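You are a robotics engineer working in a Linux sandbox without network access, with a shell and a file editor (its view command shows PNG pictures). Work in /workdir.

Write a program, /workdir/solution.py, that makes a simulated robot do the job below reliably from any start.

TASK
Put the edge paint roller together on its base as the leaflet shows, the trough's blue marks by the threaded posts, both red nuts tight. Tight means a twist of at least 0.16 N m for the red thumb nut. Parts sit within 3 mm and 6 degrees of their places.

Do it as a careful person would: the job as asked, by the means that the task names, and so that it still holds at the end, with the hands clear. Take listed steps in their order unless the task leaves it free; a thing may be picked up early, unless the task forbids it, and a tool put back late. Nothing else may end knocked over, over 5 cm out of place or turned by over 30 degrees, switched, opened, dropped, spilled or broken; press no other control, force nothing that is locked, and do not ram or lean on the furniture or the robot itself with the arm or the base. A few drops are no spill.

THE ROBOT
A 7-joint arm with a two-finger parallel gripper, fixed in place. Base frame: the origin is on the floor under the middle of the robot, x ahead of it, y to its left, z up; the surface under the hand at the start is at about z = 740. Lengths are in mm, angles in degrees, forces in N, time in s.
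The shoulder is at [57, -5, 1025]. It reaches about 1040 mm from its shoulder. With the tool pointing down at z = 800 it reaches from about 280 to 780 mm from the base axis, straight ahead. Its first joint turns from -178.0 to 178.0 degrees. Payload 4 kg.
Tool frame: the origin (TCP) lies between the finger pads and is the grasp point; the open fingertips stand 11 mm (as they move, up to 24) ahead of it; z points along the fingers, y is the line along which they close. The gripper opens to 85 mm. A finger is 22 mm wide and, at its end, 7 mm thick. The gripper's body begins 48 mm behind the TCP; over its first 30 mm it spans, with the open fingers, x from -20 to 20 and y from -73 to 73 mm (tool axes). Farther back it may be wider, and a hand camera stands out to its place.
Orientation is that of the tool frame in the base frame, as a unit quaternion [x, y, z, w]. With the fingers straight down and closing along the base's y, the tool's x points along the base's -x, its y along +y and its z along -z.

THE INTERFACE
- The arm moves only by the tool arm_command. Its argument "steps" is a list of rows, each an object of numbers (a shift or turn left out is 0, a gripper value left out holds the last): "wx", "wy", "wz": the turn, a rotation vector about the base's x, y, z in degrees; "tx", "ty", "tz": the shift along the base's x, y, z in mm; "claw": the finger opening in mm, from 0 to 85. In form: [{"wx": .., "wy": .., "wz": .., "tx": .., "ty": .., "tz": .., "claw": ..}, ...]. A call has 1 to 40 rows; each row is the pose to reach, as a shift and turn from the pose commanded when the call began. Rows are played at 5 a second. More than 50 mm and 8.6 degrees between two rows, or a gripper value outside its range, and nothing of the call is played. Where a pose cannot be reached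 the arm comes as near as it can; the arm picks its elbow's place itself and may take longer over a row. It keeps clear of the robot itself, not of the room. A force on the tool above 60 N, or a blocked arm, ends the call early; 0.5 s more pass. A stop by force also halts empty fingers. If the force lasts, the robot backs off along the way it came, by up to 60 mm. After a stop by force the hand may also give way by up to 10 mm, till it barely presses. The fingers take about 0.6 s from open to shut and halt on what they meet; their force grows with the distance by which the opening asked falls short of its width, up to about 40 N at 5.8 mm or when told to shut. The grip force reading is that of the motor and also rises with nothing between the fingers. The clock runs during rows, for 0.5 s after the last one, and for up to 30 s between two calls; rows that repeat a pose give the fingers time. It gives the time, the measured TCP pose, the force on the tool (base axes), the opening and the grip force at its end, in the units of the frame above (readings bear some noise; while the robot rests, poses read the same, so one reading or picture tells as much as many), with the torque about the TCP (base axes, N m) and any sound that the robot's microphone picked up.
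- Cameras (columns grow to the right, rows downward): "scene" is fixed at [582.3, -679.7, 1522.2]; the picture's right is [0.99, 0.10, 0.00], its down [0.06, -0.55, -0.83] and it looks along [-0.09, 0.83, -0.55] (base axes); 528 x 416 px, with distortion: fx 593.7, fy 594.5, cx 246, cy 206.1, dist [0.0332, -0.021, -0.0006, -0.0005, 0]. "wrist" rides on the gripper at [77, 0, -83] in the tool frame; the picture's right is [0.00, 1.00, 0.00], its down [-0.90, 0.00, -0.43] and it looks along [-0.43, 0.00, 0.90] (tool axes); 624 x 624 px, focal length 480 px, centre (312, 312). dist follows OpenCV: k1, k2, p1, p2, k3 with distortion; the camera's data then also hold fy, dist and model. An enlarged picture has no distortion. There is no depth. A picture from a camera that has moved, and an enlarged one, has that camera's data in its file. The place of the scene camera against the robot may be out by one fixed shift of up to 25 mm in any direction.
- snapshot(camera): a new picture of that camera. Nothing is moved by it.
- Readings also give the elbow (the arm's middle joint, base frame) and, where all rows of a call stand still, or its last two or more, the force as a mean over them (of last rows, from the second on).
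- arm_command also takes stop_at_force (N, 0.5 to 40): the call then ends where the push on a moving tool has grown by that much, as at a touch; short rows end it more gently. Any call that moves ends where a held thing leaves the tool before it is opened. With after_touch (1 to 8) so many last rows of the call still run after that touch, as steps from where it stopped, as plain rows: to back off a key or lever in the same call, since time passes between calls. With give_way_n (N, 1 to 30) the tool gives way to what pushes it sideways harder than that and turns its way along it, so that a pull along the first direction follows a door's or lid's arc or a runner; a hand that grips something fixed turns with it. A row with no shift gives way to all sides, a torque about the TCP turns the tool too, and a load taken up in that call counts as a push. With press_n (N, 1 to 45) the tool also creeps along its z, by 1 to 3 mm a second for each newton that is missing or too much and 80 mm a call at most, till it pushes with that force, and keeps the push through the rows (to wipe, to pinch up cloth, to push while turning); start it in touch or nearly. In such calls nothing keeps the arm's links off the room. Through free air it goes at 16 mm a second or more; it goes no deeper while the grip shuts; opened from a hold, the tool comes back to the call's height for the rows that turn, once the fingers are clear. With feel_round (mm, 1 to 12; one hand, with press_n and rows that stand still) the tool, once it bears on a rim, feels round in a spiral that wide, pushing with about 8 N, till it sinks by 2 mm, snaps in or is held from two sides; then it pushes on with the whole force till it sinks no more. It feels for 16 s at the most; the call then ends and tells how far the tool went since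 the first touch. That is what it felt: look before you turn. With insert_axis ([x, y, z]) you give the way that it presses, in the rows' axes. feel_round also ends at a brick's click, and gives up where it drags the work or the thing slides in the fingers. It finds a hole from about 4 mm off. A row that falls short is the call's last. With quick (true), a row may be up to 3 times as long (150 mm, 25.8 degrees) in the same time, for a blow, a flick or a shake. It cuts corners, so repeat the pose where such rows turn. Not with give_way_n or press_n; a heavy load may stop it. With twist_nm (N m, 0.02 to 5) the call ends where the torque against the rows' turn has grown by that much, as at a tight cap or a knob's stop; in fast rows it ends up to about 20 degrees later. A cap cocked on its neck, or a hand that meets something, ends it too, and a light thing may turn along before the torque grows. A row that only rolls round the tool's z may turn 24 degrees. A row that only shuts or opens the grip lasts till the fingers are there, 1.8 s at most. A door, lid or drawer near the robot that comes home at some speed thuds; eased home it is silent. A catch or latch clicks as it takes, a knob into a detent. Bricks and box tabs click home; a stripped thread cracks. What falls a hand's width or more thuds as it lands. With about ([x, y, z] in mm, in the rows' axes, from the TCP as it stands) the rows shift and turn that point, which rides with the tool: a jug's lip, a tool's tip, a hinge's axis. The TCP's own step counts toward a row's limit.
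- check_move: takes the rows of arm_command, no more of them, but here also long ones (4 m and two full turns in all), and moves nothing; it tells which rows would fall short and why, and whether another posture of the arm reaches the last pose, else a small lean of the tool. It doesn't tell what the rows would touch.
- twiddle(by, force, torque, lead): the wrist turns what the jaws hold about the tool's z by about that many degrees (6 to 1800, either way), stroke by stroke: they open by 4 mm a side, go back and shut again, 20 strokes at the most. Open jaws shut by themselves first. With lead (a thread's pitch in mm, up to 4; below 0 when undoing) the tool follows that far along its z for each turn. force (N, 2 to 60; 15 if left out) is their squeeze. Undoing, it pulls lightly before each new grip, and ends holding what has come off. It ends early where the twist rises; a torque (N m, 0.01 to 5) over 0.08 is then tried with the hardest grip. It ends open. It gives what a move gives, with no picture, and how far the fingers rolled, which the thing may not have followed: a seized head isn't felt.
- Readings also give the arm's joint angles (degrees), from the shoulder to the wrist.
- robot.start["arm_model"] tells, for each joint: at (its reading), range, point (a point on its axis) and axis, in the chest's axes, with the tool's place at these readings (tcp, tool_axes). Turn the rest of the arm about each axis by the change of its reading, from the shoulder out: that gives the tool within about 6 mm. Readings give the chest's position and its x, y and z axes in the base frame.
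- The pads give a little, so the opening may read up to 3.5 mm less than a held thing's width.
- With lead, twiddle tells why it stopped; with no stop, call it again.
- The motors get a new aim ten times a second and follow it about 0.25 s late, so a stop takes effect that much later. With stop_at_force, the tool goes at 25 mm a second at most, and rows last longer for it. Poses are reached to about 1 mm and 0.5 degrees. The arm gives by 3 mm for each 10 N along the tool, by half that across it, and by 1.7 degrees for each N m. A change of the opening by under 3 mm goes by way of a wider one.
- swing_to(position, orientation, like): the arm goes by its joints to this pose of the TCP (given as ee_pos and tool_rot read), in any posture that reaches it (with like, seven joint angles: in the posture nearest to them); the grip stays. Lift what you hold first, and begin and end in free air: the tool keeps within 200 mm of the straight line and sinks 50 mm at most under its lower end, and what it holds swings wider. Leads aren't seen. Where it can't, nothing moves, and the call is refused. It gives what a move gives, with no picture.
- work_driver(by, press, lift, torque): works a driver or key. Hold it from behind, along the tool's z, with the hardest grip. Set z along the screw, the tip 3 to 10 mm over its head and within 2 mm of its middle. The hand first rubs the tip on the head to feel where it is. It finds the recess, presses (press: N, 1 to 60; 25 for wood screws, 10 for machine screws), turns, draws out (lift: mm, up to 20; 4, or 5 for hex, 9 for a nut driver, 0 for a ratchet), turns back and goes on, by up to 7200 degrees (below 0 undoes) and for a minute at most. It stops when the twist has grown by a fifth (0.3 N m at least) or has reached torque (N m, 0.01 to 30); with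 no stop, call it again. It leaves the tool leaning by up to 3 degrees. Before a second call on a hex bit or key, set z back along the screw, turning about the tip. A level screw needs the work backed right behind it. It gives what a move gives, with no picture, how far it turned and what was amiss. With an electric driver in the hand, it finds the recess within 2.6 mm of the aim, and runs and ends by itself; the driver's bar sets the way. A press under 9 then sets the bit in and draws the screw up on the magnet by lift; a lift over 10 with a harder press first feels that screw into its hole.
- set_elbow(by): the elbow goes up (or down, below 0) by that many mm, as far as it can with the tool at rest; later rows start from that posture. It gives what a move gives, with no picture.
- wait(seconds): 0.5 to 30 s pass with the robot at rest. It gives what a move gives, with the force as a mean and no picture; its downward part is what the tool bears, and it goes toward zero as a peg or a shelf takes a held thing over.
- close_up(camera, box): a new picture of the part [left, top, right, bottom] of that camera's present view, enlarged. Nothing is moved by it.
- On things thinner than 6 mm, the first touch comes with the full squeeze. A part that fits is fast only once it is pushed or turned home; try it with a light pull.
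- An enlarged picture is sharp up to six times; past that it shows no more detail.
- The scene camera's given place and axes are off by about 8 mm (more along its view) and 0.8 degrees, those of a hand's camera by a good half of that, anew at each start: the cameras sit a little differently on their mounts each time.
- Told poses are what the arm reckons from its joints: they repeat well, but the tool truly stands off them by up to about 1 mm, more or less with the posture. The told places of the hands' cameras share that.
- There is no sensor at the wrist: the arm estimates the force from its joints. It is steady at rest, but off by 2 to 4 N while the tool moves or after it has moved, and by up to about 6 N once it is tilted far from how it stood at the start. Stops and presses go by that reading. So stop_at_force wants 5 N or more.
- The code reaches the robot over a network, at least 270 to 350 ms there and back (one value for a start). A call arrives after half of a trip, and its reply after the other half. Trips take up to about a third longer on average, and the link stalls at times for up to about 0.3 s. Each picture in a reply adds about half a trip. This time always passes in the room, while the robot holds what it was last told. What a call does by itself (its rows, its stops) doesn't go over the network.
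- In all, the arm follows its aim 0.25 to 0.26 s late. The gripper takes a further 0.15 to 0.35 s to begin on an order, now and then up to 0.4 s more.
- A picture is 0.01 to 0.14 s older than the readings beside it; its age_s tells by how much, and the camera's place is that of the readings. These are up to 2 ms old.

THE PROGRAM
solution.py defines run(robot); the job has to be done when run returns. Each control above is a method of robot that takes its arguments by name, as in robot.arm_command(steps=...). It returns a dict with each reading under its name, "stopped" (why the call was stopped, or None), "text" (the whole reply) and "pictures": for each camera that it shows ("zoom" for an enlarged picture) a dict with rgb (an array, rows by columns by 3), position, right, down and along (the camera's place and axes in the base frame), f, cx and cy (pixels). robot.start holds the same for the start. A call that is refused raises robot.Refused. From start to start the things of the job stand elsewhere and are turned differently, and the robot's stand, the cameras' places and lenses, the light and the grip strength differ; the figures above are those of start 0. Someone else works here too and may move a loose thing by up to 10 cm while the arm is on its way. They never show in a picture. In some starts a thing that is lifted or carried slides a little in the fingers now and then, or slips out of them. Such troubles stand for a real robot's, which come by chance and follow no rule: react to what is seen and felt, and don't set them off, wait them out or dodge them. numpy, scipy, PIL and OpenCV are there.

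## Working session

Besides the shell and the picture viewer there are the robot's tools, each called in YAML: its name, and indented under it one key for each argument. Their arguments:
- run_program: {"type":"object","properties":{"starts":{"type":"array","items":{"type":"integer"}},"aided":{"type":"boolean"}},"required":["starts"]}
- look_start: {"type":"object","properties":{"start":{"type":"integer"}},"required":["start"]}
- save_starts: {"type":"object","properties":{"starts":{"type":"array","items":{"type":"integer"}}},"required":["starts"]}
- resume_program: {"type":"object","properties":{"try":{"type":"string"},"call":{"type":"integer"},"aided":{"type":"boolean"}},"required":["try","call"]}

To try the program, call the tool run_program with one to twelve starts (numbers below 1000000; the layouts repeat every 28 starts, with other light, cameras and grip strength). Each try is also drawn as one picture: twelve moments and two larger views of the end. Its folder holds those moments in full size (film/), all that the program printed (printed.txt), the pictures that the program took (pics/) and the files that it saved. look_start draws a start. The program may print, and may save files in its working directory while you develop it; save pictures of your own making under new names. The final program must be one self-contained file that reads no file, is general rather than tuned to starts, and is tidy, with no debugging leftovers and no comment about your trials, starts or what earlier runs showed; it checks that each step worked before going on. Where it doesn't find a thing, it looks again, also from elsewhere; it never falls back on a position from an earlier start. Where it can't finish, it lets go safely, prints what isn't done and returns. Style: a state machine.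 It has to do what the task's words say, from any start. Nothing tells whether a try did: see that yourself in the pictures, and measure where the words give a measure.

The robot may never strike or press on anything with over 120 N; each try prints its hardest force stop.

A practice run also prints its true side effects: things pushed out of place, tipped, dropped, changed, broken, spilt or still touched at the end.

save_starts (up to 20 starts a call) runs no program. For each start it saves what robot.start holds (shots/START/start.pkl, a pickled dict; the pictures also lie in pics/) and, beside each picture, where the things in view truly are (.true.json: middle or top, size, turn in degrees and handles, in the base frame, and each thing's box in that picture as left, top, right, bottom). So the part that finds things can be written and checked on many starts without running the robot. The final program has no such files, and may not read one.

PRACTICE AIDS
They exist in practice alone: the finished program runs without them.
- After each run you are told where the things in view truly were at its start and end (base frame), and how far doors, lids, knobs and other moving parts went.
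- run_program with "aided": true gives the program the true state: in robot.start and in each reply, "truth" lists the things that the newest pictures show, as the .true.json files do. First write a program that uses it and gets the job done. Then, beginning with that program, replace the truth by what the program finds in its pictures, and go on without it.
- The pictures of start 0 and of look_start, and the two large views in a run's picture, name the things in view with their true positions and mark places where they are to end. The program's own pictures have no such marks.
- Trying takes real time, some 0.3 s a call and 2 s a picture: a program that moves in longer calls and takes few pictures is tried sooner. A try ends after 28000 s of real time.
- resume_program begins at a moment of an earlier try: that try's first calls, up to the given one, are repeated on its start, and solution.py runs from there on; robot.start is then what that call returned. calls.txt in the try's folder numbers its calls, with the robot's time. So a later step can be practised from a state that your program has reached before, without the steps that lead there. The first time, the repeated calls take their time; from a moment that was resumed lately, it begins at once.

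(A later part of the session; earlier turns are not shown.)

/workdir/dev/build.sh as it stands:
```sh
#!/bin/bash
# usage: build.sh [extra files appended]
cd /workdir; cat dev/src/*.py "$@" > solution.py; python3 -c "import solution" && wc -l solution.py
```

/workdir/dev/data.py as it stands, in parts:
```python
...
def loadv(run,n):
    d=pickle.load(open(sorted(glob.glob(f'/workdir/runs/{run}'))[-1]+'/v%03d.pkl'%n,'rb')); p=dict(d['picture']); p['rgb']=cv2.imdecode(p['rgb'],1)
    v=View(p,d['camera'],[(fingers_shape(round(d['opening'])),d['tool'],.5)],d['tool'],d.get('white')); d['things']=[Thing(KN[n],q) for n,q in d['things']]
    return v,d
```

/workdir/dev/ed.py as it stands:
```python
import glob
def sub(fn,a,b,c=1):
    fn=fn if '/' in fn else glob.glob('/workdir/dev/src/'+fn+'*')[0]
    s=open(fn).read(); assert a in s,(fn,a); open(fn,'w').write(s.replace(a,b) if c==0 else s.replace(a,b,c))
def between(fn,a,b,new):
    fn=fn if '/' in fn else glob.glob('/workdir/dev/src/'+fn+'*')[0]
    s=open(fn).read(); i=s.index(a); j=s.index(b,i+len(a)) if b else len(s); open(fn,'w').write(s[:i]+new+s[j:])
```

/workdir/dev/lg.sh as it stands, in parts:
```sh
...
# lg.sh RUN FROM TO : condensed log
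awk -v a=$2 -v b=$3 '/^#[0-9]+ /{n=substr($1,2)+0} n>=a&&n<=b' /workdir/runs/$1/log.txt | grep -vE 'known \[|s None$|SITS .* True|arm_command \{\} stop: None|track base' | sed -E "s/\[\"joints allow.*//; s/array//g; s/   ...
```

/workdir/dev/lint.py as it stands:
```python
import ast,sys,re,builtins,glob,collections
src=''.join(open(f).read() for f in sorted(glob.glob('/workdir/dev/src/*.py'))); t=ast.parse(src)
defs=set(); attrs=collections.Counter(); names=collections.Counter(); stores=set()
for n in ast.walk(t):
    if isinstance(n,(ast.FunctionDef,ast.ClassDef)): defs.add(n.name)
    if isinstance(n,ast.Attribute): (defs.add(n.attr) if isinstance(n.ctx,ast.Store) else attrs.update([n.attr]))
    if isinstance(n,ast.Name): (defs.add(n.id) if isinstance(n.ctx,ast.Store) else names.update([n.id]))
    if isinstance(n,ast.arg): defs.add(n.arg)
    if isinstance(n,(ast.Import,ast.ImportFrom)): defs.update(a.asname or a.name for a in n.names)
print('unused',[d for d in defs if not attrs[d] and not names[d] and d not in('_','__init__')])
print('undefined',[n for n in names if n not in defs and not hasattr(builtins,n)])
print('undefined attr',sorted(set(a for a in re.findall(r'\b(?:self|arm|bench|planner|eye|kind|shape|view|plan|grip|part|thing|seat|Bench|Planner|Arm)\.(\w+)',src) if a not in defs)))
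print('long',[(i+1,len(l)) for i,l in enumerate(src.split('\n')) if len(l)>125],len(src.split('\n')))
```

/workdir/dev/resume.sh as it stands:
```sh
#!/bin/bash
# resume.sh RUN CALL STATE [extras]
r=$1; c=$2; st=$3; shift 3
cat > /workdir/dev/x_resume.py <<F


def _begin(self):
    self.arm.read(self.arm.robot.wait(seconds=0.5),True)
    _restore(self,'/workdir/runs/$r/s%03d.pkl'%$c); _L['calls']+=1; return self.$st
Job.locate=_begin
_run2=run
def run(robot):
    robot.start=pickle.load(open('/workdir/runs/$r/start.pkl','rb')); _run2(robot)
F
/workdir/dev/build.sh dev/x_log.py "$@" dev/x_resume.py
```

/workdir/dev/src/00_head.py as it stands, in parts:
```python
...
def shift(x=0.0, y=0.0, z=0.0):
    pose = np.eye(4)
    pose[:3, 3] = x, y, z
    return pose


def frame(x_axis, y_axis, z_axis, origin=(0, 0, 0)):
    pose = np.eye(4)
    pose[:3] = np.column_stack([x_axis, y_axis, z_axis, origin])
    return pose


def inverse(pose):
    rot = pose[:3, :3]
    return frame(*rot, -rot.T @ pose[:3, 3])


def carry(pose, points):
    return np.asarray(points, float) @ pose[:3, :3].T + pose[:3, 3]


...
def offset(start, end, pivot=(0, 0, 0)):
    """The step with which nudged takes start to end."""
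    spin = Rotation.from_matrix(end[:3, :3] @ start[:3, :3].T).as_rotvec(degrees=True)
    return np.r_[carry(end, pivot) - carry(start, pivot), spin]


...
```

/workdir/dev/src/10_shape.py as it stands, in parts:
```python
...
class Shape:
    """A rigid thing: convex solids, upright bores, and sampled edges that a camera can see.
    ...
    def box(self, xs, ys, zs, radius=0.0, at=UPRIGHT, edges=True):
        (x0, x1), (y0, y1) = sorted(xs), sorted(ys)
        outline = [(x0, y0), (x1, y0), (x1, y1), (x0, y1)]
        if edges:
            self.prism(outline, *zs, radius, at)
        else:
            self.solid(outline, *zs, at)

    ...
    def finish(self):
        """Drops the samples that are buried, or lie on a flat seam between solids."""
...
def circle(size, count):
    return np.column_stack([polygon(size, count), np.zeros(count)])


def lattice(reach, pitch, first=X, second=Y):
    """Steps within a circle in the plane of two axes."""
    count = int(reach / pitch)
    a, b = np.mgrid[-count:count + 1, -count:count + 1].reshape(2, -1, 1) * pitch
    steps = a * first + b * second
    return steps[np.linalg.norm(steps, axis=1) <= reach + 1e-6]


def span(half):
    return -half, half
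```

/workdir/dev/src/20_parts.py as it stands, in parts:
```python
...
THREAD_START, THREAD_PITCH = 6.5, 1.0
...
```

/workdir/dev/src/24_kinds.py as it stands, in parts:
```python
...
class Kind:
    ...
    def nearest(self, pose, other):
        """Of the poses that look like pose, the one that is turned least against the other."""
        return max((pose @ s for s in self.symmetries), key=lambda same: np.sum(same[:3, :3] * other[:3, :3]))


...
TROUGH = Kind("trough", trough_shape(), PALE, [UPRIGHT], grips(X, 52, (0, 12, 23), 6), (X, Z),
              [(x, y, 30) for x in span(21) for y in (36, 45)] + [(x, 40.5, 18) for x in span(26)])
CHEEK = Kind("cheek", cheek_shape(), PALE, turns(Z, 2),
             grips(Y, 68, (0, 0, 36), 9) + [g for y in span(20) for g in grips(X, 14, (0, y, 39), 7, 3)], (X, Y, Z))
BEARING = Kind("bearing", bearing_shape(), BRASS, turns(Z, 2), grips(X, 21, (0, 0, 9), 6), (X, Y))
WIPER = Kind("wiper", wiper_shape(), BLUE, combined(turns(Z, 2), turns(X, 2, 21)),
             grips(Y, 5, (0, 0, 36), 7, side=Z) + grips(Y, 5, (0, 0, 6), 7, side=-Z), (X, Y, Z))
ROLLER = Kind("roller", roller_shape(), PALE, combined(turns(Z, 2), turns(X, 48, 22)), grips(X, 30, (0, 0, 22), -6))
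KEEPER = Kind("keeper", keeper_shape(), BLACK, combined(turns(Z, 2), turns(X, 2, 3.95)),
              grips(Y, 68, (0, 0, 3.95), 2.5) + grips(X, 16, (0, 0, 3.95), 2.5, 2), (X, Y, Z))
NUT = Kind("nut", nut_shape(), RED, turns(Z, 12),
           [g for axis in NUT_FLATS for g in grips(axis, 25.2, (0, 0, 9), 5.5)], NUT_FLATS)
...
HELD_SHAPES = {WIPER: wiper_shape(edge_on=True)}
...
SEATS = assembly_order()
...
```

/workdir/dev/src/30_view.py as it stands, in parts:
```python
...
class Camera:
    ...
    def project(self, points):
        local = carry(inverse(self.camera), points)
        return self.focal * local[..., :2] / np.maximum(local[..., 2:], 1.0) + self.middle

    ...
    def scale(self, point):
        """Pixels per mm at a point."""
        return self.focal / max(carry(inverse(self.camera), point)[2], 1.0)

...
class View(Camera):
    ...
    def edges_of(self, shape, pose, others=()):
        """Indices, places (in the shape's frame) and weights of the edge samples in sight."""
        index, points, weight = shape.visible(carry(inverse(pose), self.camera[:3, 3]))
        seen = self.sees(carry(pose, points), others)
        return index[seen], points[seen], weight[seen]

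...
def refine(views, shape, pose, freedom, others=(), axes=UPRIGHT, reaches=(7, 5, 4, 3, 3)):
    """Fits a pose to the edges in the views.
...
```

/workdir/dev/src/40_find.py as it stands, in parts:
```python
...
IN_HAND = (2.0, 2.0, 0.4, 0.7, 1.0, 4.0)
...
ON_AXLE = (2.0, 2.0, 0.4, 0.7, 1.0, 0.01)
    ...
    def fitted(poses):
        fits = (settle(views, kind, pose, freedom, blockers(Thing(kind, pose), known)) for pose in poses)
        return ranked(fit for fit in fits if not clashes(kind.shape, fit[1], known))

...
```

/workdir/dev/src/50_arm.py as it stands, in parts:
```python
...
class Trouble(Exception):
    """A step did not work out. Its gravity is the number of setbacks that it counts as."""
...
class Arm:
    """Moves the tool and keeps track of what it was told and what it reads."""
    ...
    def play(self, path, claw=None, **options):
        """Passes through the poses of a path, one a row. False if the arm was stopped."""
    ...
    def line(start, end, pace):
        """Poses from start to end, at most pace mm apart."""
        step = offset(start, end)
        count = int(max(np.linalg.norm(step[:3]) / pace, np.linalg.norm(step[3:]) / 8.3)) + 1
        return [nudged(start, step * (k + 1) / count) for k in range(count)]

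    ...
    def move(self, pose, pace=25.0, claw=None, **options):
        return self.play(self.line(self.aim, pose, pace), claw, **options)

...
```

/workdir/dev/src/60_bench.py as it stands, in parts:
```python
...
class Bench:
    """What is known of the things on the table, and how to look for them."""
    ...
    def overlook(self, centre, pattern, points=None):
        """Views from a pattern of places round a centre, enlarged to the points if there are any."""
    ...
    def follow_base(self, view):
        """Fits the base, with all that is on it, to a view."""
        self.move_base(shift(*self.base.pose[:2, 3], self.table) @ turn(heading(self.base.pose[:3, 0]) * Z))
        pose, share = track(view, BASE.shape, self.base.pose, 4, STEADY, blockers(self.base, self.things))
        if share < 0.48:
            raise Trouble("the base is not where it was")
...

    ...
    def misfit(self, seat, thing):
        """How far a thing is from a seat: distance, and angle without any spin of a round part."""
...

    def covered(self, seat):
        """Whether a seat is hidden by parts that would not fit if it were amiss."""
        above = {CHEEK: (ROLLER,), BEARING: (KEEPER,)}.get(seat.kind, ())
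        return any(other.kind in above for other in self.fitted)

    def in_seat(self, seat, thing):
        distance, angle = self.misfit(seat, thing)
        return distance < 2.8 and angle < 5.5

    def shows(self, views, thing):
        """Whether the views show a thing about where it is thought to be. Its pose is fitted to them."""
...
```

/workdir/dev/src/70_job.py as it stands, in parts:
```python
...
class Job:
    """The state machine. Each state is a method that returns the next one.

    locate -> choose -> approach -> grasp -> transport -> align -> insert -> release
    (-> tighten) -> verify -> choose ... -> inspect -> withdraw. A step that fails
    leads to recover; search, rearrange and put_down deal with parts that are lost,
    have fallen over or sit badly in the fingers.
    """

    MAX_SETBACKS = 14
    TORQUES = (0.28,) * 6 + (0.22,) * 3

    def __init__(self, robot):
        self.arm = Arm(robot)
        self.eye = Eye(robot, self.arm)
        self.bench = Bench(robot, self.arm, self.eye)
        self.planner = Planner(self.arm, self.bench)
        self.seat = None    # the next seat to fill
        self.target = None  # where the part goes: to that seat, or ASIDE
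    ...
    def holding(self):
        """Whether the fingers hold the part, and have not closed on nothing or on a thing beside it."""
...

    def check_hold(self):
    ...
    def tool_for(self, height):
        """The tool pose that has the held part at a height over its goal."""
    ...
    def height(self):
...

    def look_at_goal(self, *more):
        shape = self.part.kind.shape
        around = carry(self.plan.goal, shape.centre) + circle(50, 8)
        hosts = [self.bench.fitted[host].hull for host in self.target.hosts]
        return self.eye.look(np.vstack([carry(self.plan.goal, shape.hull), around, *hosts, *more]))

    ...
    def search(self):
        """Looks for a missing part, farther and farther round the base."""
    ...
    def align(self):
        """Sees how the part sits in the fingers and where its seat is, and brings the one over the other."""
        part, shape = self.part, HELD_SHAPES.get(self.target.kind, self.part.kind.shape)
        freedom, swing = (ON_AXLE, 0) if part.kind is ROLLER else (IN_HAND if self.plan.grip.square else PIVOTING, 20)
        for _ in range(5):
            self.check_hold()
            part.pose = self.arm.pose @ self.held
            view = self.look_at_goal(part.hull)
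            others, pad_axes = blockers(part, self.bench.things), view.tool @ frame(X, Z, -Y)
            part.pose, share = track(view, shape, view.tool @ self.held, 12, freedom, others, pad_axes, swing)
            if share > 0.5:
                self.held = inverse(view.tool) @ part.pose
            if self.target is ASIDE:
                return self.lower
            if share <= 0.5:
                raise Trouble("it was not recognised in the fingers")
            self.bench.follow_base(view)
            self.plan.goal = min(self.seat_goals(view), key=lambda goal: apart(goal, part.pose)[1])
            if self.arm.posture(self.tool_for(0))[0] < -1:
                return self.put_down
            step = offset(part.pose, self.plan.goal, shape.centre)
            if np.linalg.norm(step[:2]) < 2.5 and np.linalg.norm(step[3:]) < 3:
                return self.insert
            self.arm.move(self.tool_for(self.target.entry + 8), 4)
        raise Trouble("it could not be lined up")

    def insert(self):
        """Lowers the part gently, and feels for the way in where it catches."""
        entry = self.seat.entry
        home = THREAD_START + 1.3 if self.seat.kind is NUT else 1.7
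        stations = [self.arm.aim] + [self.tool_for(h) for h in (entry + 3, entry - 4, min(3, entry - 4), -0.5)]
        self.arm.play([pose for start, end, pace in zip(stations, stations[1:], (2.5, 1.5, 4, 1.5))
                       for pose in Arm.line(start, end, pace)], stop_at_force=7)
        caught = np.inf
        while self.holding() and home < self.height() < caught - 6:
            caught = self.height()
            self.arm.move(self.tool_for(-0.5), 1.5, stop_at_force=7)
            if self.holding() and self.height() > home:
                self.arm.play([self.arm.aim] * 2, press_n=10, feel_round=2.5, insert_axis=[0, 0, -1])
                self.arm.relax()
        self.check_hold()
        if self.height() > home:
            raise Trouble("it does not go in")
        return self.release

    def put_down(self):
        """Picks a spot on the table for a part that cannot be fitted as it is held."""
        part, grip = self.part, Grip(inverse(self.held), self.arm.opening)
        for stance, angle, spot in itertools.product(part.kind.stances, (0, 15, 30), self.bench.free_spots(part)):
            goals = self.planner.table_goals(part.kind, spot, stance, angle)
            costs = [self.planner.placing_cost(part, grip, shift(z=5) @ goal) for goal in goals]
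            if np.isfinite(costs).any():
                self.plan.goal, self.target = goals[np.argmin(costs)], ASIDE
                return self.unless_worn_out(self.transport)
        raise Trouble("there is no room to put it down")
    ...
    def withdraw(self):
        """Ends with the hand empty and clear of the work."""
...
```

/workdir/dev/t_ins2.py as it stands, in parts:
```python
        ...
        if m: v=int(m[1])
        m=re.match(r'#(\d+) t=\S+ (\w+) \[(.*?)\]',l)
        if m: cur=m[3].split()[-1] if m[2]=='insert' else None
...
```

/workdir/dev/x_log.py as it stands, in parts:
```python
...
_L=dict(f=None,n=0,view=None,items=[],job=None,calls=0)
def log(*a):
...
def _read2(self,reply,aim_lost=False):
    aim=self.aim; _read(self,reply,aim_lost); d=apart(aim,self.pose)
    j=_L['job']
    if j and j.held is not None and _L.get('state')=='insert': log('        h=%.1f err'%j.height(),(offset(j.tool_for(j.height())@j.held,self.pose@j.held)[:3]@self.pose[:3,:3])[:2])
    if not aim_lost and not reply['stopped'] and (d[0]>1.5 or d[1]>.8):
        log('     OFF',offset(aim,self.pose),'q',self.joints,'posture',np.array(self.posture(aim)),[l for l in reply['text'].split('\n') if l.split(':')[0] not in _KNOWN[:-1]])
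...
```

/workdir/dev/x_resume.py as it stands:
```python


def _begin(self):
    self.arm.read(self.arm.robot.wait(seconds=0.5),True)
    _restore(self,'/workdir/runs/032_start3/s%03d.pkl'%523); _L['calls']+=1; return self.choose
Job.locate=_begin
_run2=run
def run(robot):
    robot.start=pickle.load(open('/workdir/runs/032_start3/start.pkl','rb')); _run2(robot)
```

```bash
cd /workdir; cat > /tmp/e8.py <<'EOF'
import sys; sys.path.insert(0,'/workdir/dev')
from ed import *
between('70_','    def insert(self):','        caught = np.inf','''    def insert(self):
        """Lowers the part gently, and feels for the way in where it catches.

        The thin wiper would swing in the fingers under a lasting push: it is tried at points close by first.
        """
        home = THREAD_START + 1.3 if self.seat.kind is NUT else 1.7
        self.descend()
        axes = self.plan.goal[:3, :2]
        lacking = offset(self.arm.pose @ self.held, self.plan.goal)[:3] @ axes
        for step in self.PROBES if self.seat.kind is WIPER else ():
            if self.holding() and self.height() > self.seat.entry - 3:
                self.descend(axes @ (np.copysign(1, lacking) * step))
''')
sub('70_','''    def look_at_goal(self, *more):''','''    def descend(self, aside=(0, 0, 0)):
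        """Lowers the held part toward its seat, slowly where it meets its guides and the bottom."""
        entry = self.seat.entry
        heights, paces = (entry + 3, entry - 4, min(3, entry - 4), -0.5), (2.5, 1.5, 4, 1.5)
        stations = [self.arm.aim] + [shift(*aside) @ self.tool_for(height) for height in heights]
        self.arm.play([pose for leg in zip(stations, stations[1:], paces) for pose in Arm.line(*leg)], stop_at_force=7)

    def look_at_goal(self, *more):''')
sub('70_','''    TORQUES = ''','''    PROBES = ((0.2, 0.6), (0, -0.6), (0.8, 0), (-0.8, 0), (0.6, 1.2), (-0.6, -1.2), (-0.7, 0.7), (0.7, -0.7))
    TORQUES = ''')
EOF
python3 /tmp/e8.py 2>&1 | cut -c1-200 | tail -3; cat > dev/x_peck.py <<'EOF'


_ins=Job.insert; _O=[(0,0),(0,0),(0,.6),(0,-.6),(.8,0),(-.8,0),(0,1),(0,-1),(.7,.7),(-.7,-.7),(0,0),(0,0)]
def _ins2(self):
    if not _O: return None
    o=_O.pop(0); self.plan.goal=self.plan.goal@shift(*o); c=_L['calls']
    try: _ins(self); print(o,_L['calls']-c,'calls')
    except Trouble as e: print(o,e); return None
    self.arm.move(shift(z=40)@self.arm.aim,4,stop_at_force=12); self.arm.move(shift(x=20,y=-15,z=15)@self.arm.aim); self.arm.move(self.tool_for(40),10); return self.align
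Job.insert=_ins2
EOF
python3 dev/lint.py | cut -c1-200; dev/resume.sh 035_start22 123 align dev/x_peck.py
```

```text
unused []
undefined ['refusal', 'trouble']
undefined attr []
long [] 2089
2230 solution.py
```

resume_program:
  try: "035_start22"
  call: 123

```text
start 22: the program ran to its end; ended at 530 s after 42 calls; force stops 0; side effects: ed wiper is still touched; picture: runs/036_start22/film.png
truly, at the start (base frame, mm): roller base middle [537.0, 275.0, 780.0], turned -46.0 degrees; white paint trough middle [340.0, 446.0, 755.0], turned -147.0 degrees; roller cheek middle [492.0, 549.0, 763.0], turned -6.0 degrees; brass bearing middle [624.0, 330.0, 748.0], turned 123.0 degrees; black bearing keeper middle [593.0, 136.0, 758.0], turned -46.0 degrees; roller cheek middle [538.0, 472.0, 763.0], turned -163.0 degrees; brass bearing middle [640.0, 409.0, 748.0], turned -65.0 degrees; black bearing keeper middle [637.0, 90.0, 758.0], turned -46.0 degrees; grooved roller middle [734.0, 227.0, 768.0], turned -46.0 degrees; blue wiper middle [673.0, 168.0, 767.0], turned 44.0 degrees; trough lid middle [365.0, 299.0, 752.0], turned 7.0 degrees; red thumb nut middle [486.0, 116.0, 747.0], turned 99.0 degrees; red thumb nut middle [594.0, 18.0, 747.0], turned -156.0 degrees; roller parts board middle [673.0, 168.0, 750.0], turned -46.0 degrees
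truly, at the end (base frame, mm): roller base middle [537.0, 275.0, 780.0], turned -46.0 degrees; white paint trough middle [537.0, 276.0, 774.0], turned -44.0 degrees; roller cheek middle [575.0, 254.0, 777.0], turned -46.0 degrees; brass bearing middle [519.0, 315.0, 792.0], turned 136.0 degrees; black bearing keeper middle [593.0, 136.0, 758.0], turned -46.0 degrees; roller cheek middle [518.0, 315.0, 777.0], turned 136.0 degrees; brass bearing middle [575.0, 254.0, 792.0], turned -46.0 degrees; black bearing keeper middle [637.0, 90.0, 758.0], turned -46.0 degrees; grooved roller middle [734.0, 227.0, 768.0], turned -46.0 degrees; blue wiper middle [562.0, 307.0, 797.0], turned -44.0 degrees; trough lid middle [365.0, 299.0, 752.0], turned 7.0 degrees; red thumb nut middle [486.0, 116.0, 747.0], turned 99.0 degrees; red thumb nut middle [594.0, 18.0, 747.0], turned -156.0 degrees; roller parts board middle [673.0, 168.0, 750.0], turned -46.0 degrees; leaflet middle [742.0, 556.0, 873.0], turned -44.0 degrees; brass handle collar middle [293.0, 539.0, 753.0], turned -45.0 degrees
(0, 0) 3 calls
(0, 0) 1 calls
(0, 0.6) 2 calls
(0, -0.6) 1 calls
(0.8, 0) it does not go in
Not done: wiper, roller, left keeper, right keeper, left nut, right nut, lid
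```

```bash
cd /workdir; grep -E 'track (None|trough)|h=.*err|insert|TROUBLE|feel' runs/036_start22/log.txt | sed -E "s/\[\"joints allow.*//; s/array//g; s/  +/ /g; s/'//g" | cut -c1-90 | head -50
```

```text
 v1 track None 0.89 [-0.15 -0.5 0.11 -0.08 0.06 0.63]
 v1 track trough 0.89 [ 0.03 0.13 0.23 -0.19 0. -0.05]
#125 t=410 insert [wiper] w=4.8 h=41.7
 h=26.5 err [0.13 0.8 ]
 h=26.4 err [ 0.13 -0.47]
 h=1.1 err [-0.36 -0.28]
 h=40.0 err [-0.62 -0.39]
 h=53.5 err [-25.47 3.75]
 h=40.9 err [0.06 0.21]
 v2 track None 0.91 [-0.5 0.5 -0.02 -0.03 0.02 -2.13]
 v2 track trough 0.89 [-0.38 -0.06 0.12 -0.08 -0.01 0.28]
#132 t=427 insert [wiper] w=4.8 h=40.2
 h=0.6 err [-0.09 0.12]
 h=39.5 err [ 0.61 -0.18]
 h=54.2 err [-24.39 3.54]
 h=39.6 err [-0.09 0.12]
 v3 track None 0.88 [-0.06 0.05 0. 0.13 0.04 -0.11]
 v3 track trough 0.84 [-0.28 -0.07 0.06 0.02 0.05 -0.27]
#137 t=438 insert [wiper] w=4.8 h=39.5
 h=26.4 err [0.42 0.16]
 h=0.7 err [-0.99 0.32]
 h=39.4 err [-0.01 -0.46]
 h=54.1 err [-25.06 3.67]
 h=39.8 err [-0.39 -0.57]
 v4 track None 0.90 [ 0.22 0.01 -0.06 -0.37 0.03 -0.6 ]
 v4 track trough 0.93 [ 0.14 1.06 -0.06 0.11 0.09 -0.15]
 v5 track None 0.88 [ 0.02 -0.03 -0.01 -0.02 -0.05 0.02]
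 v5 track trough 0.87 [ 0.01 0.06 0.07 -0.09 -0.09 0.01]
#145 t=454 insert [wiper] w=4.8 h=34.3
 h=0.5 err [-0.5 -0.02]
 h=39.5 err [-0.22 0.12]
 h=54.2 err [-24.51 4.68]
 h=39.7 err [ 0.01 -0.27]
 v6 track None 0.88 [-0.03 -0. 0.03 0.3 0.05 -0.05]
 v6 track trough 0.80 [-0.19 0.01 -0.03 0.11 0.07 0.21]
#150 t=464 insert [wiper] w=4.8 h=39.4
 h=26.4 err [0.24 0.01]
 h=26.3 err [-0.02 -0.62]
 h=26.3 err [-0.53 1.14]
 h=26.4 err [-0.64 -0.15]
 h=25.5 err [ 0.95 -0.18]
 h=25.7 err [-0.9 -1.23]
 h=25.4 err [0.5 1.32]
 h=25.2 err [ 1.23 -0.73]
 h=25.2 err [-0.87 0.58]
 h=25.0 err [-0.79 0.65]
 #161 arm_command {press_n: 10, feel_round: 2.5, insert_axis: [0, 0, -1]} stop: None z 828
 h=16.8 err [3.79 0.97]
 h=17.0 err [ 3.95 -0.14]
 h=17.0 err [ 3.86 -0.74]
```

```bash
cd /workdir; cat > /tmp/e9.py <<'EOF'
import sys; sys.path.insert(0,'/workdir/dev')
from ed import *
between('70_','    def insert(self):','        caught = np.inf','''    def probe(self):
        """Taps the wiper on points round its slot till it enters. A lasting push would swing it in the fingers."""
        goal, entry = self.plan.goal, self.seat.entry
        for step in sorted(lattice(1.25, 0.6), key=lambda step: np.hypot(1.1 * step[0], step[1])):
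            self.plan.goal = goal @ shift(*step)
            self.arm.move(self.tool_for(entry + 2.5), 2.5, stop_at_force=12)
            self.arm.move(self.tool_for(entry - 3.2), 1.5, stop_at_force=9)
            self.check_hold()
            if self.height() < entry - 1.4:
                return self.insert
        self.plan.goal = goal
        return self.insert

    def insert(self):
        """Lowers the part gently, and feels for the way in where it catches."""
        entry, path = self.seat.entry, [self.arm.aim]
        home = THREAD_START + 1.3 if self.seat.kind is NUT else 1.7
        for height, pace in ((entry + 3, 2.5), (entry - 4, 1.5), (min(3, entry - 4), 4), (-0.5, 1.5)):
            path += Arm.line(path[-1], self.tool_for(height), pace) if height < self.height() else []
        self.arm.play(path, stop_at_force=7)
''')
between('70_','    def descend(self','    def look_at_goal(self','')
between('70_','    PROBES = ','    TORQUES = ','')
sub('70_','''                return self.insert
            self.arm.move(self.tool_for(self.target.entry + 8), 4)''','''                return self.probe if part.kind is WIPER else self.insert
            self.arm.move(self.tool_for(self.target.entry + 8), 4)''')
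sub('70_','''    locate -> choose -> approach -> grasp -> transport -> align -> insert -> release
    (-> tighten) -> verify -> choose ... -> inspect -> withdraw. A step that fails
    leads to recover; search, rearrange and put_down deal with parts that are lost,
    have fallen over or sit badly in the fingers.''','''    locate -> choose -> approach -> grasp -> transport -> align (-> probe) -> insert
    -> release (-> tighten) -> verify -> choose ... -> inspect -> withdraw. A step
    that fails leads to recover; search, rearrange, put_down and lower deal with
    parts that are lost, have fallen over or sit badly in the fingers.''')
sub('/workdir/dev/x_log.py',"_L.get('state')=='insert'","_L.get('state') in('insert','probe')")
EOF
python3 /tmp/e9.py 2>&1 | cut -c1-200 | tail -3; cat > dev/x_peck.py <<'EOF'


_ins=Job.probe; _O=[(0,0),(0,0),(0,.6),(0,-.6),(.8,0),(-.8,0),(0,1),(0,-1),(.7,.7),(-.7,-.7),(0,0),(0,0)]
def _ins2(self):
    if not _O: return None
    o=_O.pop(0); g=self.plan.goal; self.plan.goal=self.plan.goal@shift(*o); c=_L['calls']
    try: _ins(self)(); print(o,_L['calls']-c,'calls',(inverse(g)@self.plan.goal)[:2,3])
    except Trouble as e: print(o,e); return None
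    _L['state']=''
    self.arm.move(shift(z=40)@self.arm.aim,4,stop_at_force=12); self.arm.move(shift(x=20,y=-15,z=15)@self.arm.aim); self.arm.move(self.tool_for(40),10); return self.align
Job.probe=_ins2
EOF
python3 dev/lint.py | cut -c1-200; dev/resume.sh 035_start22 123 align dev/x_peck.py
```

```text
unused []
undefined ['refusal', 'trouble']
undefined attr []
long [] 2089
2231 solution.py
```

resume_program:
  try: "035_start22"
  call: 123

```text
start 22: the program ran to its end; ended at 644 s after 122 calls; force stops 0; side effects: ed wiper is still touched; picture: runs/037_start22/film.png
truly, at the start (base frame, mm): roller base middle [537.0, 275.0, 780.0], turned -46.0 degrees; white paint trough middle [340.0, 446.0, 755.0], turned -147.0 degrees; roller cheek middle [492.0, 549.0, 763.0], turned -6.0 degrees; brass bearing middle [624.0, 330.0, 748.0], turned 123.0 degrees; black bearing keeper middle [593.0, 136.0, 758.0], turned -46.0 degrees; roller cheek middle [538.0, 472.0, 763.0], turned -163.0 degrees; brass bearing middle [640.0, 409.0, 748.0], turned -65.0 degrees; black bearing keeper middle [637.0, 90.0, 758.0], turned -46.0 degrees; grooved roller middle [734.0, 227.0, 768.0], turned -46.0 degrees; blue wiper middle [673.0, 168.0, 767.0], turned 44.0 degrees; trough lid middle [365.0, 299.0, 752.0], turned 7.0 degrees; red thumb nut middle [486.0, 116.0, 747.0], turned 99.0 degrees; red thumb nut middle [594.0, 18.0, 747.0], turned -156.0 degrees; roller parts board middle [673.0, 168.0, 750.0], turned -46.0 degrees
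truly, at the end (base frame, mm): roller base middle [537.0, 275.0, 780.0], turned -46.0 degrees; white paint trough middle [538.0, 275.0, 769.0], turned -46.0 degrees; roller cheek middle [575.0, 254.0, 777.0], turned -46.0 degrees; brass bearing middle [518.0, 315.0, 792.0], turned 134.0 degrees; black bearing keeper middle [593.0, 136.0, 758.0], turned -46.0 degrees; roller cheek middle [518.0, 315.0, 777.0], turned 134.0 degrees; brass bearing middle [575.0, 254.0, 792.0], turned -46.0 degrees; black bearing keeper middle [637.0, 90.0, 758.0], turned -46.0 degrees; grooved roller middle [734.0, 227.0, 768.0], turned -46.0 degrees; blue wiper middle [568.0, 302.0, 793.0], turned -45.0 degrees; trough lid middle [365.0, 299.0, 752.0], turned 7.0 degrees; red thumb nut middle [486.0, 116.0, 747.0], turned 99.0 degrees; red thumb nut middle [594.0, 18.0, 747.0], turned -156.0 degrees; roller parts board middle [673.0, 168.0, 750.0], turned -46.0 degrees; leaflet middle [742.0, 556.0, 873.0], turned -44.0 degrees; brass handle collar middle [293.0, 539.0, 753.0], turned -45.0 degrees
(0, 0) 3 calls [0. 0.]
(0, 0) 3 calls [0. 0.]
(0, 0.6) 3 calls [0.  0.6]
(0, -0.6) 3 calls [-0.  -0.6]
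(0.8, 0) 25 calls [-0.4 -0. ]
(-0.8, 0) 3 calls [-0.8  0. ]
(0, 1) 13 calls [-0.6  0.4]
(0, -1) 3 calls [-0. -1.]
(0.7, 0.7) it does not go in
Not done: wiper, roller, left keeper, right keeper, left nut, right nut, lid
```

```bash
cd /workdir; python3 - <<'EOF' | cut -c1-420
import re
o=[]
for l in open('runs/037_start22/log.txt'):
    if re.search('track (None|trough)',l):
        if o: print('   ',' '.join(o)); o=[]
        print(re.sub(' +',' ',l.strip()))
    m=re.search(r'h=(\S+) err \[\s*(\S+)\s+([^\s\]]+)',l)
    if m and float(m[1])<28: o.append('%s(%.1f,%.1f)'%(m[1],float(m[2]),float(m[3])))
print('   ',' '.join(o))
EOF
```

```text
v1 track None 0.89 [-0.15 -0.5 0.1 -0.1 0.05 0.63]
v1 track trough 0.86 [ 0.02 0.14 0.23 -0.19 -0.01 -0.04]
    23.5(-0.0,0.1) 0.8(-0.0,-0.1)
v2 track None 0.91 [-0.59 0.52 -0.03 0.03 -0.04 -1.73]
v2 track trough 0.87 [-0.58 -0.14 0.14 -0.07 0.01 -0.01]
    23.5(-0.0,-0.2) 0.7(-0.5,-0.2)
v3 track None 0.91 [ 0.04 -0.03 -0.01 -0.06 0.09 -0.01]
v3 track trough 0.83 [-0.06 0.01 0.05 0.05 0.03 -0.03]
    23.2(0.1,0.3) 0.6(-0.6,0.3)
v4 track None 0.88 [-0.01 0.03 0.01 -0.01 0.05 -0.05]
v4 track trough 0.84 [-0.01 -0.02 0.05 0.01 -0. -0.02]
    23.0(-0.2,0.0) 0.5(0.1,-0.4)
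v5 track None 0.91 [-0.09 0.12 -0.01 -0. -0.02 0.05]
v5 track trough 0.83 [-0.07 0.04 0. 0.03 0.06 0.08]
    26.3(0.2,0.5) 26.3(-0.2,-0.1) 26.4(0.3,0.7) 26.6(0.6,0.1) 26.4(0.2,0.6) 26.3(-0.2,0.7) 26.4(-0.2,0.2) 26.2(-0.2,-0.0) 27.2(-0.9,-0.2) 26.5(-0.5,1.0) 26.5(-0.2,0.8) 26.2(0.1,0.6) 23.0(0.1,-0.1) 0.2(-0.2,0.3)
v6 track None 0.87 [ 0.14 -0.15 0.01 0.09 -0.01 -0.24]
v6 track trough 0.87 [-0. 0. 0.08 0.03 0.01 -0.03]
    23.4(0.2,0.5) 0.5(0.1,-0.2)
v7 track None 0.90 [ 0.02 -0.02 0.01 -0.03 0.05 0.04]
v7 track trough 0.88 [0.03 0.06 0.02 0.04 0.02 0.19]
    26.5(0.3,0.2) 26.4(-0.1,0.5) 27.6(-0.3,-1.1) 26.4(-0.1,-0.1) 26.3(0.0,0.2) 27.1(0.5,-0.4) 26.6(0.3,0.2) 22.3(0.4,0.1) 0.3(-0.0,0.2)
v8 track None 0.88 [-0.06 0.05 0.01 0.04 -0.08 -0.27]
v8 track trough 0.87 [-0.03 -0.07 -0.02 -0.02 0.02 -0.11]
    23.0(-0.2,0.0) 0.6(-0.1,0.1)
v9 track None 0.88 [-0.04 0.15 -0.01 -0.03 0.02 0.01]
v9 track trough 0.87 [ 0.06 0.49 -0.1 0.12 0. 0.02]
    25.7(-0.0,0.8) 25.8(0.2,0.2) 25.7(0.4,0.6) 25.6(0.4,0.7) 26.0(-0.3,1.0) 25.8(-0.1,0.6) 26.0(0.3,0.7) 25.9(-0.4,0.7) 25.9(0.4,0.7) 25.7(-0.2,0.7) 25.9(-0.2,0.3) 27.7(-0.4,-0.3) 25.7(-0.4,0.4) 25.9(-0.0,0.2) 23.5(-0.4,0.6) 21.2(-0.2,0.2) 9.0(-4.6,1.9) 9.9(-5.8,2.0) 6.6(-6.6,1.4) 6.7(-6.4,1.4)
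```

```bash
cd /workdir/dev; cat data.py | cut -c1-220 | tail -12; python3 - <<'EOF' 2>&1 | cut -c1-200 | tail
from data import *
v,d=loadv('037_start22',4); v5,d5=loadv('037_start22',5)
th=d5['things']; tr=[t for t in th if t.kind is TROUGH][0]; w=v.tool@d5['held']
S=5; im=cv2.resize(v.rgb,None,fx=S,fy=S,interpolation=cv2.INTER_CUBIC); im=(255*(im/255.)**.7).astype(np.uint8)
for sh,p,c in ((TROUGH.shape,tr.pose,(255,0,0)),(HELD_SHAPES[WIPER],w,(0,255,0))):
    i,pts,wt=v.edges_of(sh,p)
    for q in (v.project(carry(p,pts))+.5)*S-.5: cv2.circle(im,tuple(np.round(q*16).astype(int).tolist()),28,c,-1,cv2.LINE_AA,4)
c=((v.project(carry(w,(0,0,21))))*S).astype(int); print(c,im.shape,v.scale(w[:3,3]),(inverse(v.tool)@w).round(2))
a=im[c[1]-800:c[1]-50,c[0]-380:c[0]+380]; b=im[c[1]+100:c[1]+850,c[0]-380:c[0]+380]
cv2.imwrite('o.png',np.hstack([a,b])[...,::-1])
EOF
```

```text
        t=rec['truth'][0]; base=shift(*t['centre'][:2],740)@turn(t['yaw']*Z)
        p=eye.calibrate([mk(eye,p) for p in rec['cal']],base_shape(),base)
        pickle.dump((eye.mount,p),open(fn,'wb'))
    eye.mount,base=pickle.load(open(fn,'rb'))
    return rec,arm,eye,base
def tpose(t): return shift(*t['centre'][:2],t['foot_top_z'][0])@turn(t['yaw']*Z)
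ALL=[os.path.basename(os.path.dirname(f)) for f in sorted(glob.glob('/workdir/runs/*/survey.pkl'))]
KN={k.name:k for k in (BASE,BOARD,TROUGH,CHEEK,BEARING,WIPER,ROLLER,KEEPER,NUT,LID)}
def loadv(run,n):
    d=pickle.load(open(sorted(glob.glob(f'/workdir/runs/{run}'))[-1]+'/v%03d.pkl'%n,'rb')); p=dict(d['picture']); p['rgb']=cv2.imdecode(p['rgb'],1)
    v=View(p,d['camera'],[(fingers_shape(round(d['opening'])),d['tool'],.5)],d['tool'],d.get('white')); d['things']=[Thing(KN[n],q) for n,q in d['things']]
    return v,d
[2050 1858] (3120, 3120, 3) 4.060125237652962 [[ 1.    0.   -0.02 -0.28]
 [ 0.   -1.   -0.   -0.01]
 [-0.02  0.   -1.   53.63]
 [ 0.    0.    0.    1.  ]]
```

View /workdir/dev/o.png

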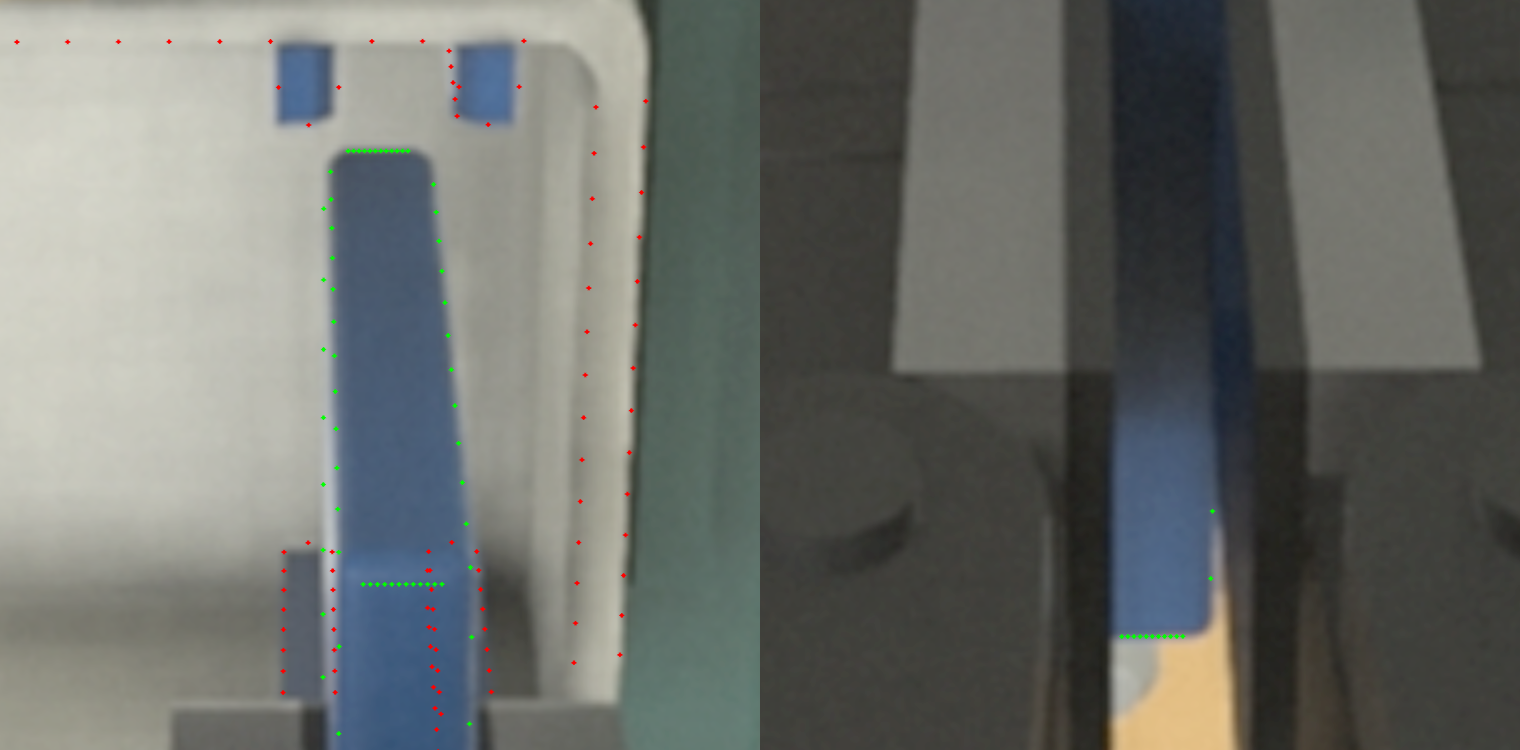

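```bash
cd /workdir/dev; cat > t_ins3.py <<'EOF'
from data import *
import re
np.set_printoptions(precision=2,suppress=True,linewidth=200,sign=' ')
sh=HELD_SHAPES[WIPER]; s2=Shape(4.0,fewest=12); s2.box(span(22.5), span(2.5), (0, 42), 1); s2.finish()
for d in sorted(sum((glob.glob('/workdir/runs/'+a+'/log.txt') for a in sys.argv[1:]),[])):
    cur=None; v=None; fresh=0; run=d.split('/')[-2]
    for l in open(d):
        m=re.search(r' v(\d+) track None',l)
        if m: n=int(m[1]); fresh-=1
        m=re.match(r'#(\d+) t=\S+ (\w+) \[(.*?)\]',l)
        if m:
            cur=m[2]=='insert' and m[3]=='wiper'
            if m[2]=='grasp': fresh=1
        m=re.search(r'h=(\S+) err \[\s*(\S+)\s+([^\s\]]+)',l)
        if m and cur and fresh==0:
            cur=None; h,x,y=map(float,m.groups()); v,D=loadv(run,n); p0=v.tool@D['held']; ax=v.tool@frame(X,Z,-Y); bot=(0,0,0) if p0[2,2]>0 else (0,0,42)
            o=[]
            for s,f in ((sh,IN_HAND),(sh,ON_AXLE),(s2,ON_AXLE),(s2,(2,.01,.4,.7,1,.01))):
                p,_=refine([v],s,p0,f,(),ax); o.append((offset(p0,p,bot)[:3]@v.tool[:3,:3])[[0,2]])
            print(run,'CAUGHT' if h>5 else '      ',np.array([x,y]),'dx',np.array(o)[:,0],'dz',np.array(o)[:3,1],'err by c %.2f'%(x+o[2][0]-o[0][0]))
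EOF
python3 t_ins3.py '029*' '03[0-5]*' 2>&1 | cut -c1-200 | sort -k2,2
```

```text
032_start20        [ 0.27 -0.17] dx [ 0.74  0.62  0.63  0.87] dz [ 0.58  0.37  0.36] err by c 0.16
035_start17        [ 0.62 -0.05] dx [-0.33 -0.3  -0.26 -0.38] dz [-0.51 -0.13 -0.24] err by c 0.69
035_start25        [ 0.   -0.11] dx [-0.05 -0.14 -0.09  0.15] dz [ 0.43  0.4   0.37] err by c -0.03
031_start8        [-0.05 -0.38] dx [-0.28 -0.3  -0.26 -0.36] dz [-0.35 -0.14 -0.16] err by c -0.03
035_start16        [-0.25  0.4 ] dx [ 3.43  1.94  1.41  1.71] dz [-2.57 -0.67  0.74] err by c -2.26
035_start18        [-0.32 -0.17] dx [-0.31 -0.37 -0.33 -0.08] dz [ 0.45  0.45  0.43] err by c -0.34
035_start27        [-0.5   0.34] dx [-0.83 -0.79 -0.83 -1.05] dz [-0.34 -0.34 -0.31] err by c -0.50
035_start22        [-0.52  0.16] dx [-1.42 -1.38 -1.39 -1.09] dz [ 0.21  0.5   0.5 ] err by c -0.48
032_start3 CAUGHT [-0.06  0.24] dx [ 0.33  0.97  0.49  0.66] dz [ 1.34 -1.09  0.46] err by c 0.10
035_start19 CAUGHT [-0.23  0.42] dx [ 0.13  0.07  0.1   0.17] dz [ 0.11  0.12  0.1 ] err by c -0.26
035_start22 CAUGHT [ 0.12  0.7 ] dx [-0.35 -0.33 -0.34 -0.51] dz [-0.46 -0.3  -0.3 ] err by c 0.14
035_start22 CAUGHT [ 0.27  0.32] dx [-0.52 -0.49 -0.5  -0.12] dz [ 0.5   0.72  0.71] err by c 0.30
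035_start23 CAUGHT [-0.75  0.72] dx [-0.2   1.21 -0.33  0.84] dz [ 3.02 -0.98  2.83] err by c -0.88
035_start24 CAUGHT [ 0.09  0.24] dx [-0.13 -0.07 -0.07 -0.4 ] dz [-0.64 -0.47 -0.48] err by c 0.15
035_start26 CAUGHT [-0.12  0.55] dx [-0.19 -0.18 -0.15  0.04] dz [ 0.15  0.3   0.29] err by c -0.09
```

```bash
cd /workdir; cat > /tmp/e10.py <<'EOF'
import sys; sys.path.insert(0,'/workdir/dev')
from ed import *
sub('70_','''        self.plan.goal = goal
        return self.insert
''','''        raise Trouble("it does not find its slot")
''')
sub('70_','lattice(1.25, 0.6)','lattice(1.5, 0.65)')
EOF
python3 /tmp/e10.py 2>&1 | cut -c1-200 | tail -3; python3 dev/lint.py | cut -c1-200; dev/build.sh dev/x_log.py; grep -E "SITS (roller|.* bearing|.*cheek|.*keeper)|feel_round|\[roller\]" runs/035_start19/log.txt | sed -E "s/  +/ /g; s/'//g" | cut -c1-120 | tail -22
```

```text
unused []
undefined ['refusal', 'trouble']
undefined attr []
long [] 2088
2210 solution.py
 SITS left cheek True sup 0.92 [0.92 0.21]
 SITS right cheek True sup 0.93 [0.15 0.32]
 #90 arm_command {press_n: 10, feel_round: 2.5, insert_axis: [0, 0, -1]} stop: row 2: it sank and bears again, or z 811.
 SITS left bearing True sup 0.85 [0.32 0.43]
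 #109 arm_command {press_n: 10, feel_round: 2.5, insert_axis: [0, 0, -1]} stop: row 2: it sank and bears again, or z 811
 SITS right bearing True sup 0.92 [1.74 0.04]
 #122 arm_command {press_n: 10, feel_round: 2.5, insert_axis: [0, 0, -1]} stop: None z 811.3 F [-1.9, 5.3, 9.4] w 4.8 39
#126 t=392 approach [roller] w=10.7 
#128 t=399 grasp [roller] w=45.9 
#130 t=404 transport [roller] w=30.0 h=-24.9
#132 t=411 align [roller] w=30.0 h=27.9
#133 t=411 insert [roller] w=30.0 h=28.1
 #136 arm_command {press_n: 10, feel_round: 2.5, insert_axis: [0, 0, -1]} stop: row 2: it sank and bears again, or z 822
#137 t=424 release [roller] w=30.0 h=-0.0
#139 t=427 verify [roller] w=36.3 
 SITS roller True sup 0.91 [2.65 0.07]
#140 t=427 choose [roller] w=36.3 
 SITS left keeper True sup 0.93 [0.51 0.13]
 SITS right keeper True sup 0.95 [0.56 0.28]
 SITS roller True sup 0.92 [2.66 0.03]
 SITS left keeper True sup 0.86 [0.77 0.24]
 SITS right keeper True sup 0.92 [0.53 0.24]
```

```bash
cd /workdir; cat > /tmp/e11.py <<'EOF'
import sys; sys.path.insert(0,'/workdir/dev')
from ed import *
sub('70_','''            raise Trouble("it does not go in")
        return self.release
''','''            raise Trouble("it does not go in")
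        return self.release if self.seat.kind in (NUT, WIPER) else self.centre

    def centre(self):
        """Brings the part to the middle of its play, so that the play of stacked parts does not add up."""
        kind, pose = self.part.kind, self.arm.pose @ self.held
        self.plan.goal = kind.nearest(self.bench.base.pose @ self.seat.pose, pose)
        step = offset(pose, self.plan.goal, kind.shape.centre)[:2]
        if np.linalg.norm(step) > 0.9:
            self.arm.move(shift(*step, 0.5) @ self.arm.aim, 1, stop_at_force=6)
        return self.release
''')
sub('70_','''    -> release (-> tighten) -> verify -> choose ... -> inspect -> withdraw. A step
    that fails leads to recover; search, rearrange, put_down and lower deal with
    parts that are lost, have fallen over or sit badly in the fingers.''','''    (-> centre) -> release (-> tighten) -> verify -> choose ... -> inspect -> withdraw.
    A step that fails leads to recover; search, rearrange, put_down and lower deal
    with parts that are lost, have fallen over or sit badly in the fingers.''')
between('60_','    def covered(self, seat):','    def in_seat(','''    def covered(self, seat):
        """Whether a seat is held down by a part that would not fit if it were amiss."""
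        cover = {TROUGH: NUT, CHEEK: ROLLER, BEARING: KEEPER, ROLLER: NUT, KEEPER: NUT}.get(seat.kind)
        return any(other.kind is cover and other.pose[0, 3] * seat.pose[0, 3] >= 0 for other in self.fitted)

''')
EOF
python3 /tmp/e11.py 2>&1 | cut -c1-200 | tail -3; python3 dev/lint.py | cut -c1-200; cat >> dev/x_log.py <<'EOF'
_wd=Job.withdraw
def _wd2(self):
    b=self.bench
    if len(b.fitted)==len(SEATS):
        views=b.overlook(b.base.middle,Bench.NEARBY[::2],b.base.hull); b.follow_base(views[0]); o=[]
        for seat,t in b.fitted.items():
            if seat.kind not in(BEARING,): b.shows(views,t); o.append('%s %.1f/%.1f'%(seat.kind.name[:2],*b.misfit(seat,t)))
        log('FINAL',' '.join(o))
    return _wd(self)
Job.withdraw=_wd2
EOF
dev/build.sh dev/x_log.py; ls runs/035_start19 | grep -vE '^[vs][0-9]{3}'; tail -3 runs/035_start19/printed.txt | cut -c1-200; grep twiddle runs/035_start19/log.txt | sed -E "s/  +/ /g; s/'//g" | cut -c1-260
```

```text
unused []
undefined ['refusal', 'trouble']
undefined attr []
long [] 2097
2229 solution.py
calls.txt
film
film.png
log.txt
mo.pkl
pics
printed.txt
solution.py
start.pkl
All parts sit in their places and both nuts are tight.
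 #176 twiddle {by: 1800, lead: 1.0, torque: 0.28, force: 15} stop: None z 839.6 F [-1.2, 0.5, 1.9] w 38.1 0.1 {fingers rolled: 1020.0, strokes: 6}
 #177 twiddle {by: 1800, lead: 1.0, torque: 0.28, force: 15} stop: None z 837.7 F [0.7, -0.5, 1.3] w 37.4 0.1 {fingers rolled: 900.0, strokes: 6}
 #178 twiddle {by: 1800, lead: 1.0, torque: 0.28, force: 15} stop: t the wrist rose to the torque ask z 837.8 F [-0.9, -0.9, 3.1] w 35.9 0.0 {fingers rolled: 245.0, strokes: 4}
 #179 twiddle {by: 1800, lead: 1.0, torque: 0.28, force: 15} stop: t the wrist rose to the torque ask z 837.9 F [-0.4, -0.7, 1.6] w 38.1 0.0 {fingers rolled: 2.0, strokes: 2}
 #193 twiddle {by: 1800, lead: 1.0, torque: 0.28, force: 15} stop: None z 841.0 F [-0.9, 0.6, 0.3] w 38.9 0.1 {fingers rolled: 820.0, strokes: 6}
 #194 twiddle {by: 1800, lead: 1.0, torque: 0.28, force: 15} stop: None z 838.6 F [-0.4, -1.0, 2.4] w 38.9 0.2 {fingers rolled: 900.0, strokes: 6}
 #195 twiddle {by: 1800, lead: 1.0, torque: 0.28, force: 15} stop: t the wrist rose to the torque ask z 838.2 F [-2.0, 0.8, 3.2] w 39.2 0.1 {fingers rolled: 450.0, strokes: 5}
 #196 twiddle {by: 1800, lead: 1.0, torque: 0.28, force: 15} stop: t the wrist rose to the torque ask z 838.3 F [-1.4, -0.3, 2.7] w 38.1 0.1 {fingers rolled: 2.0, strokes: 2}
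```

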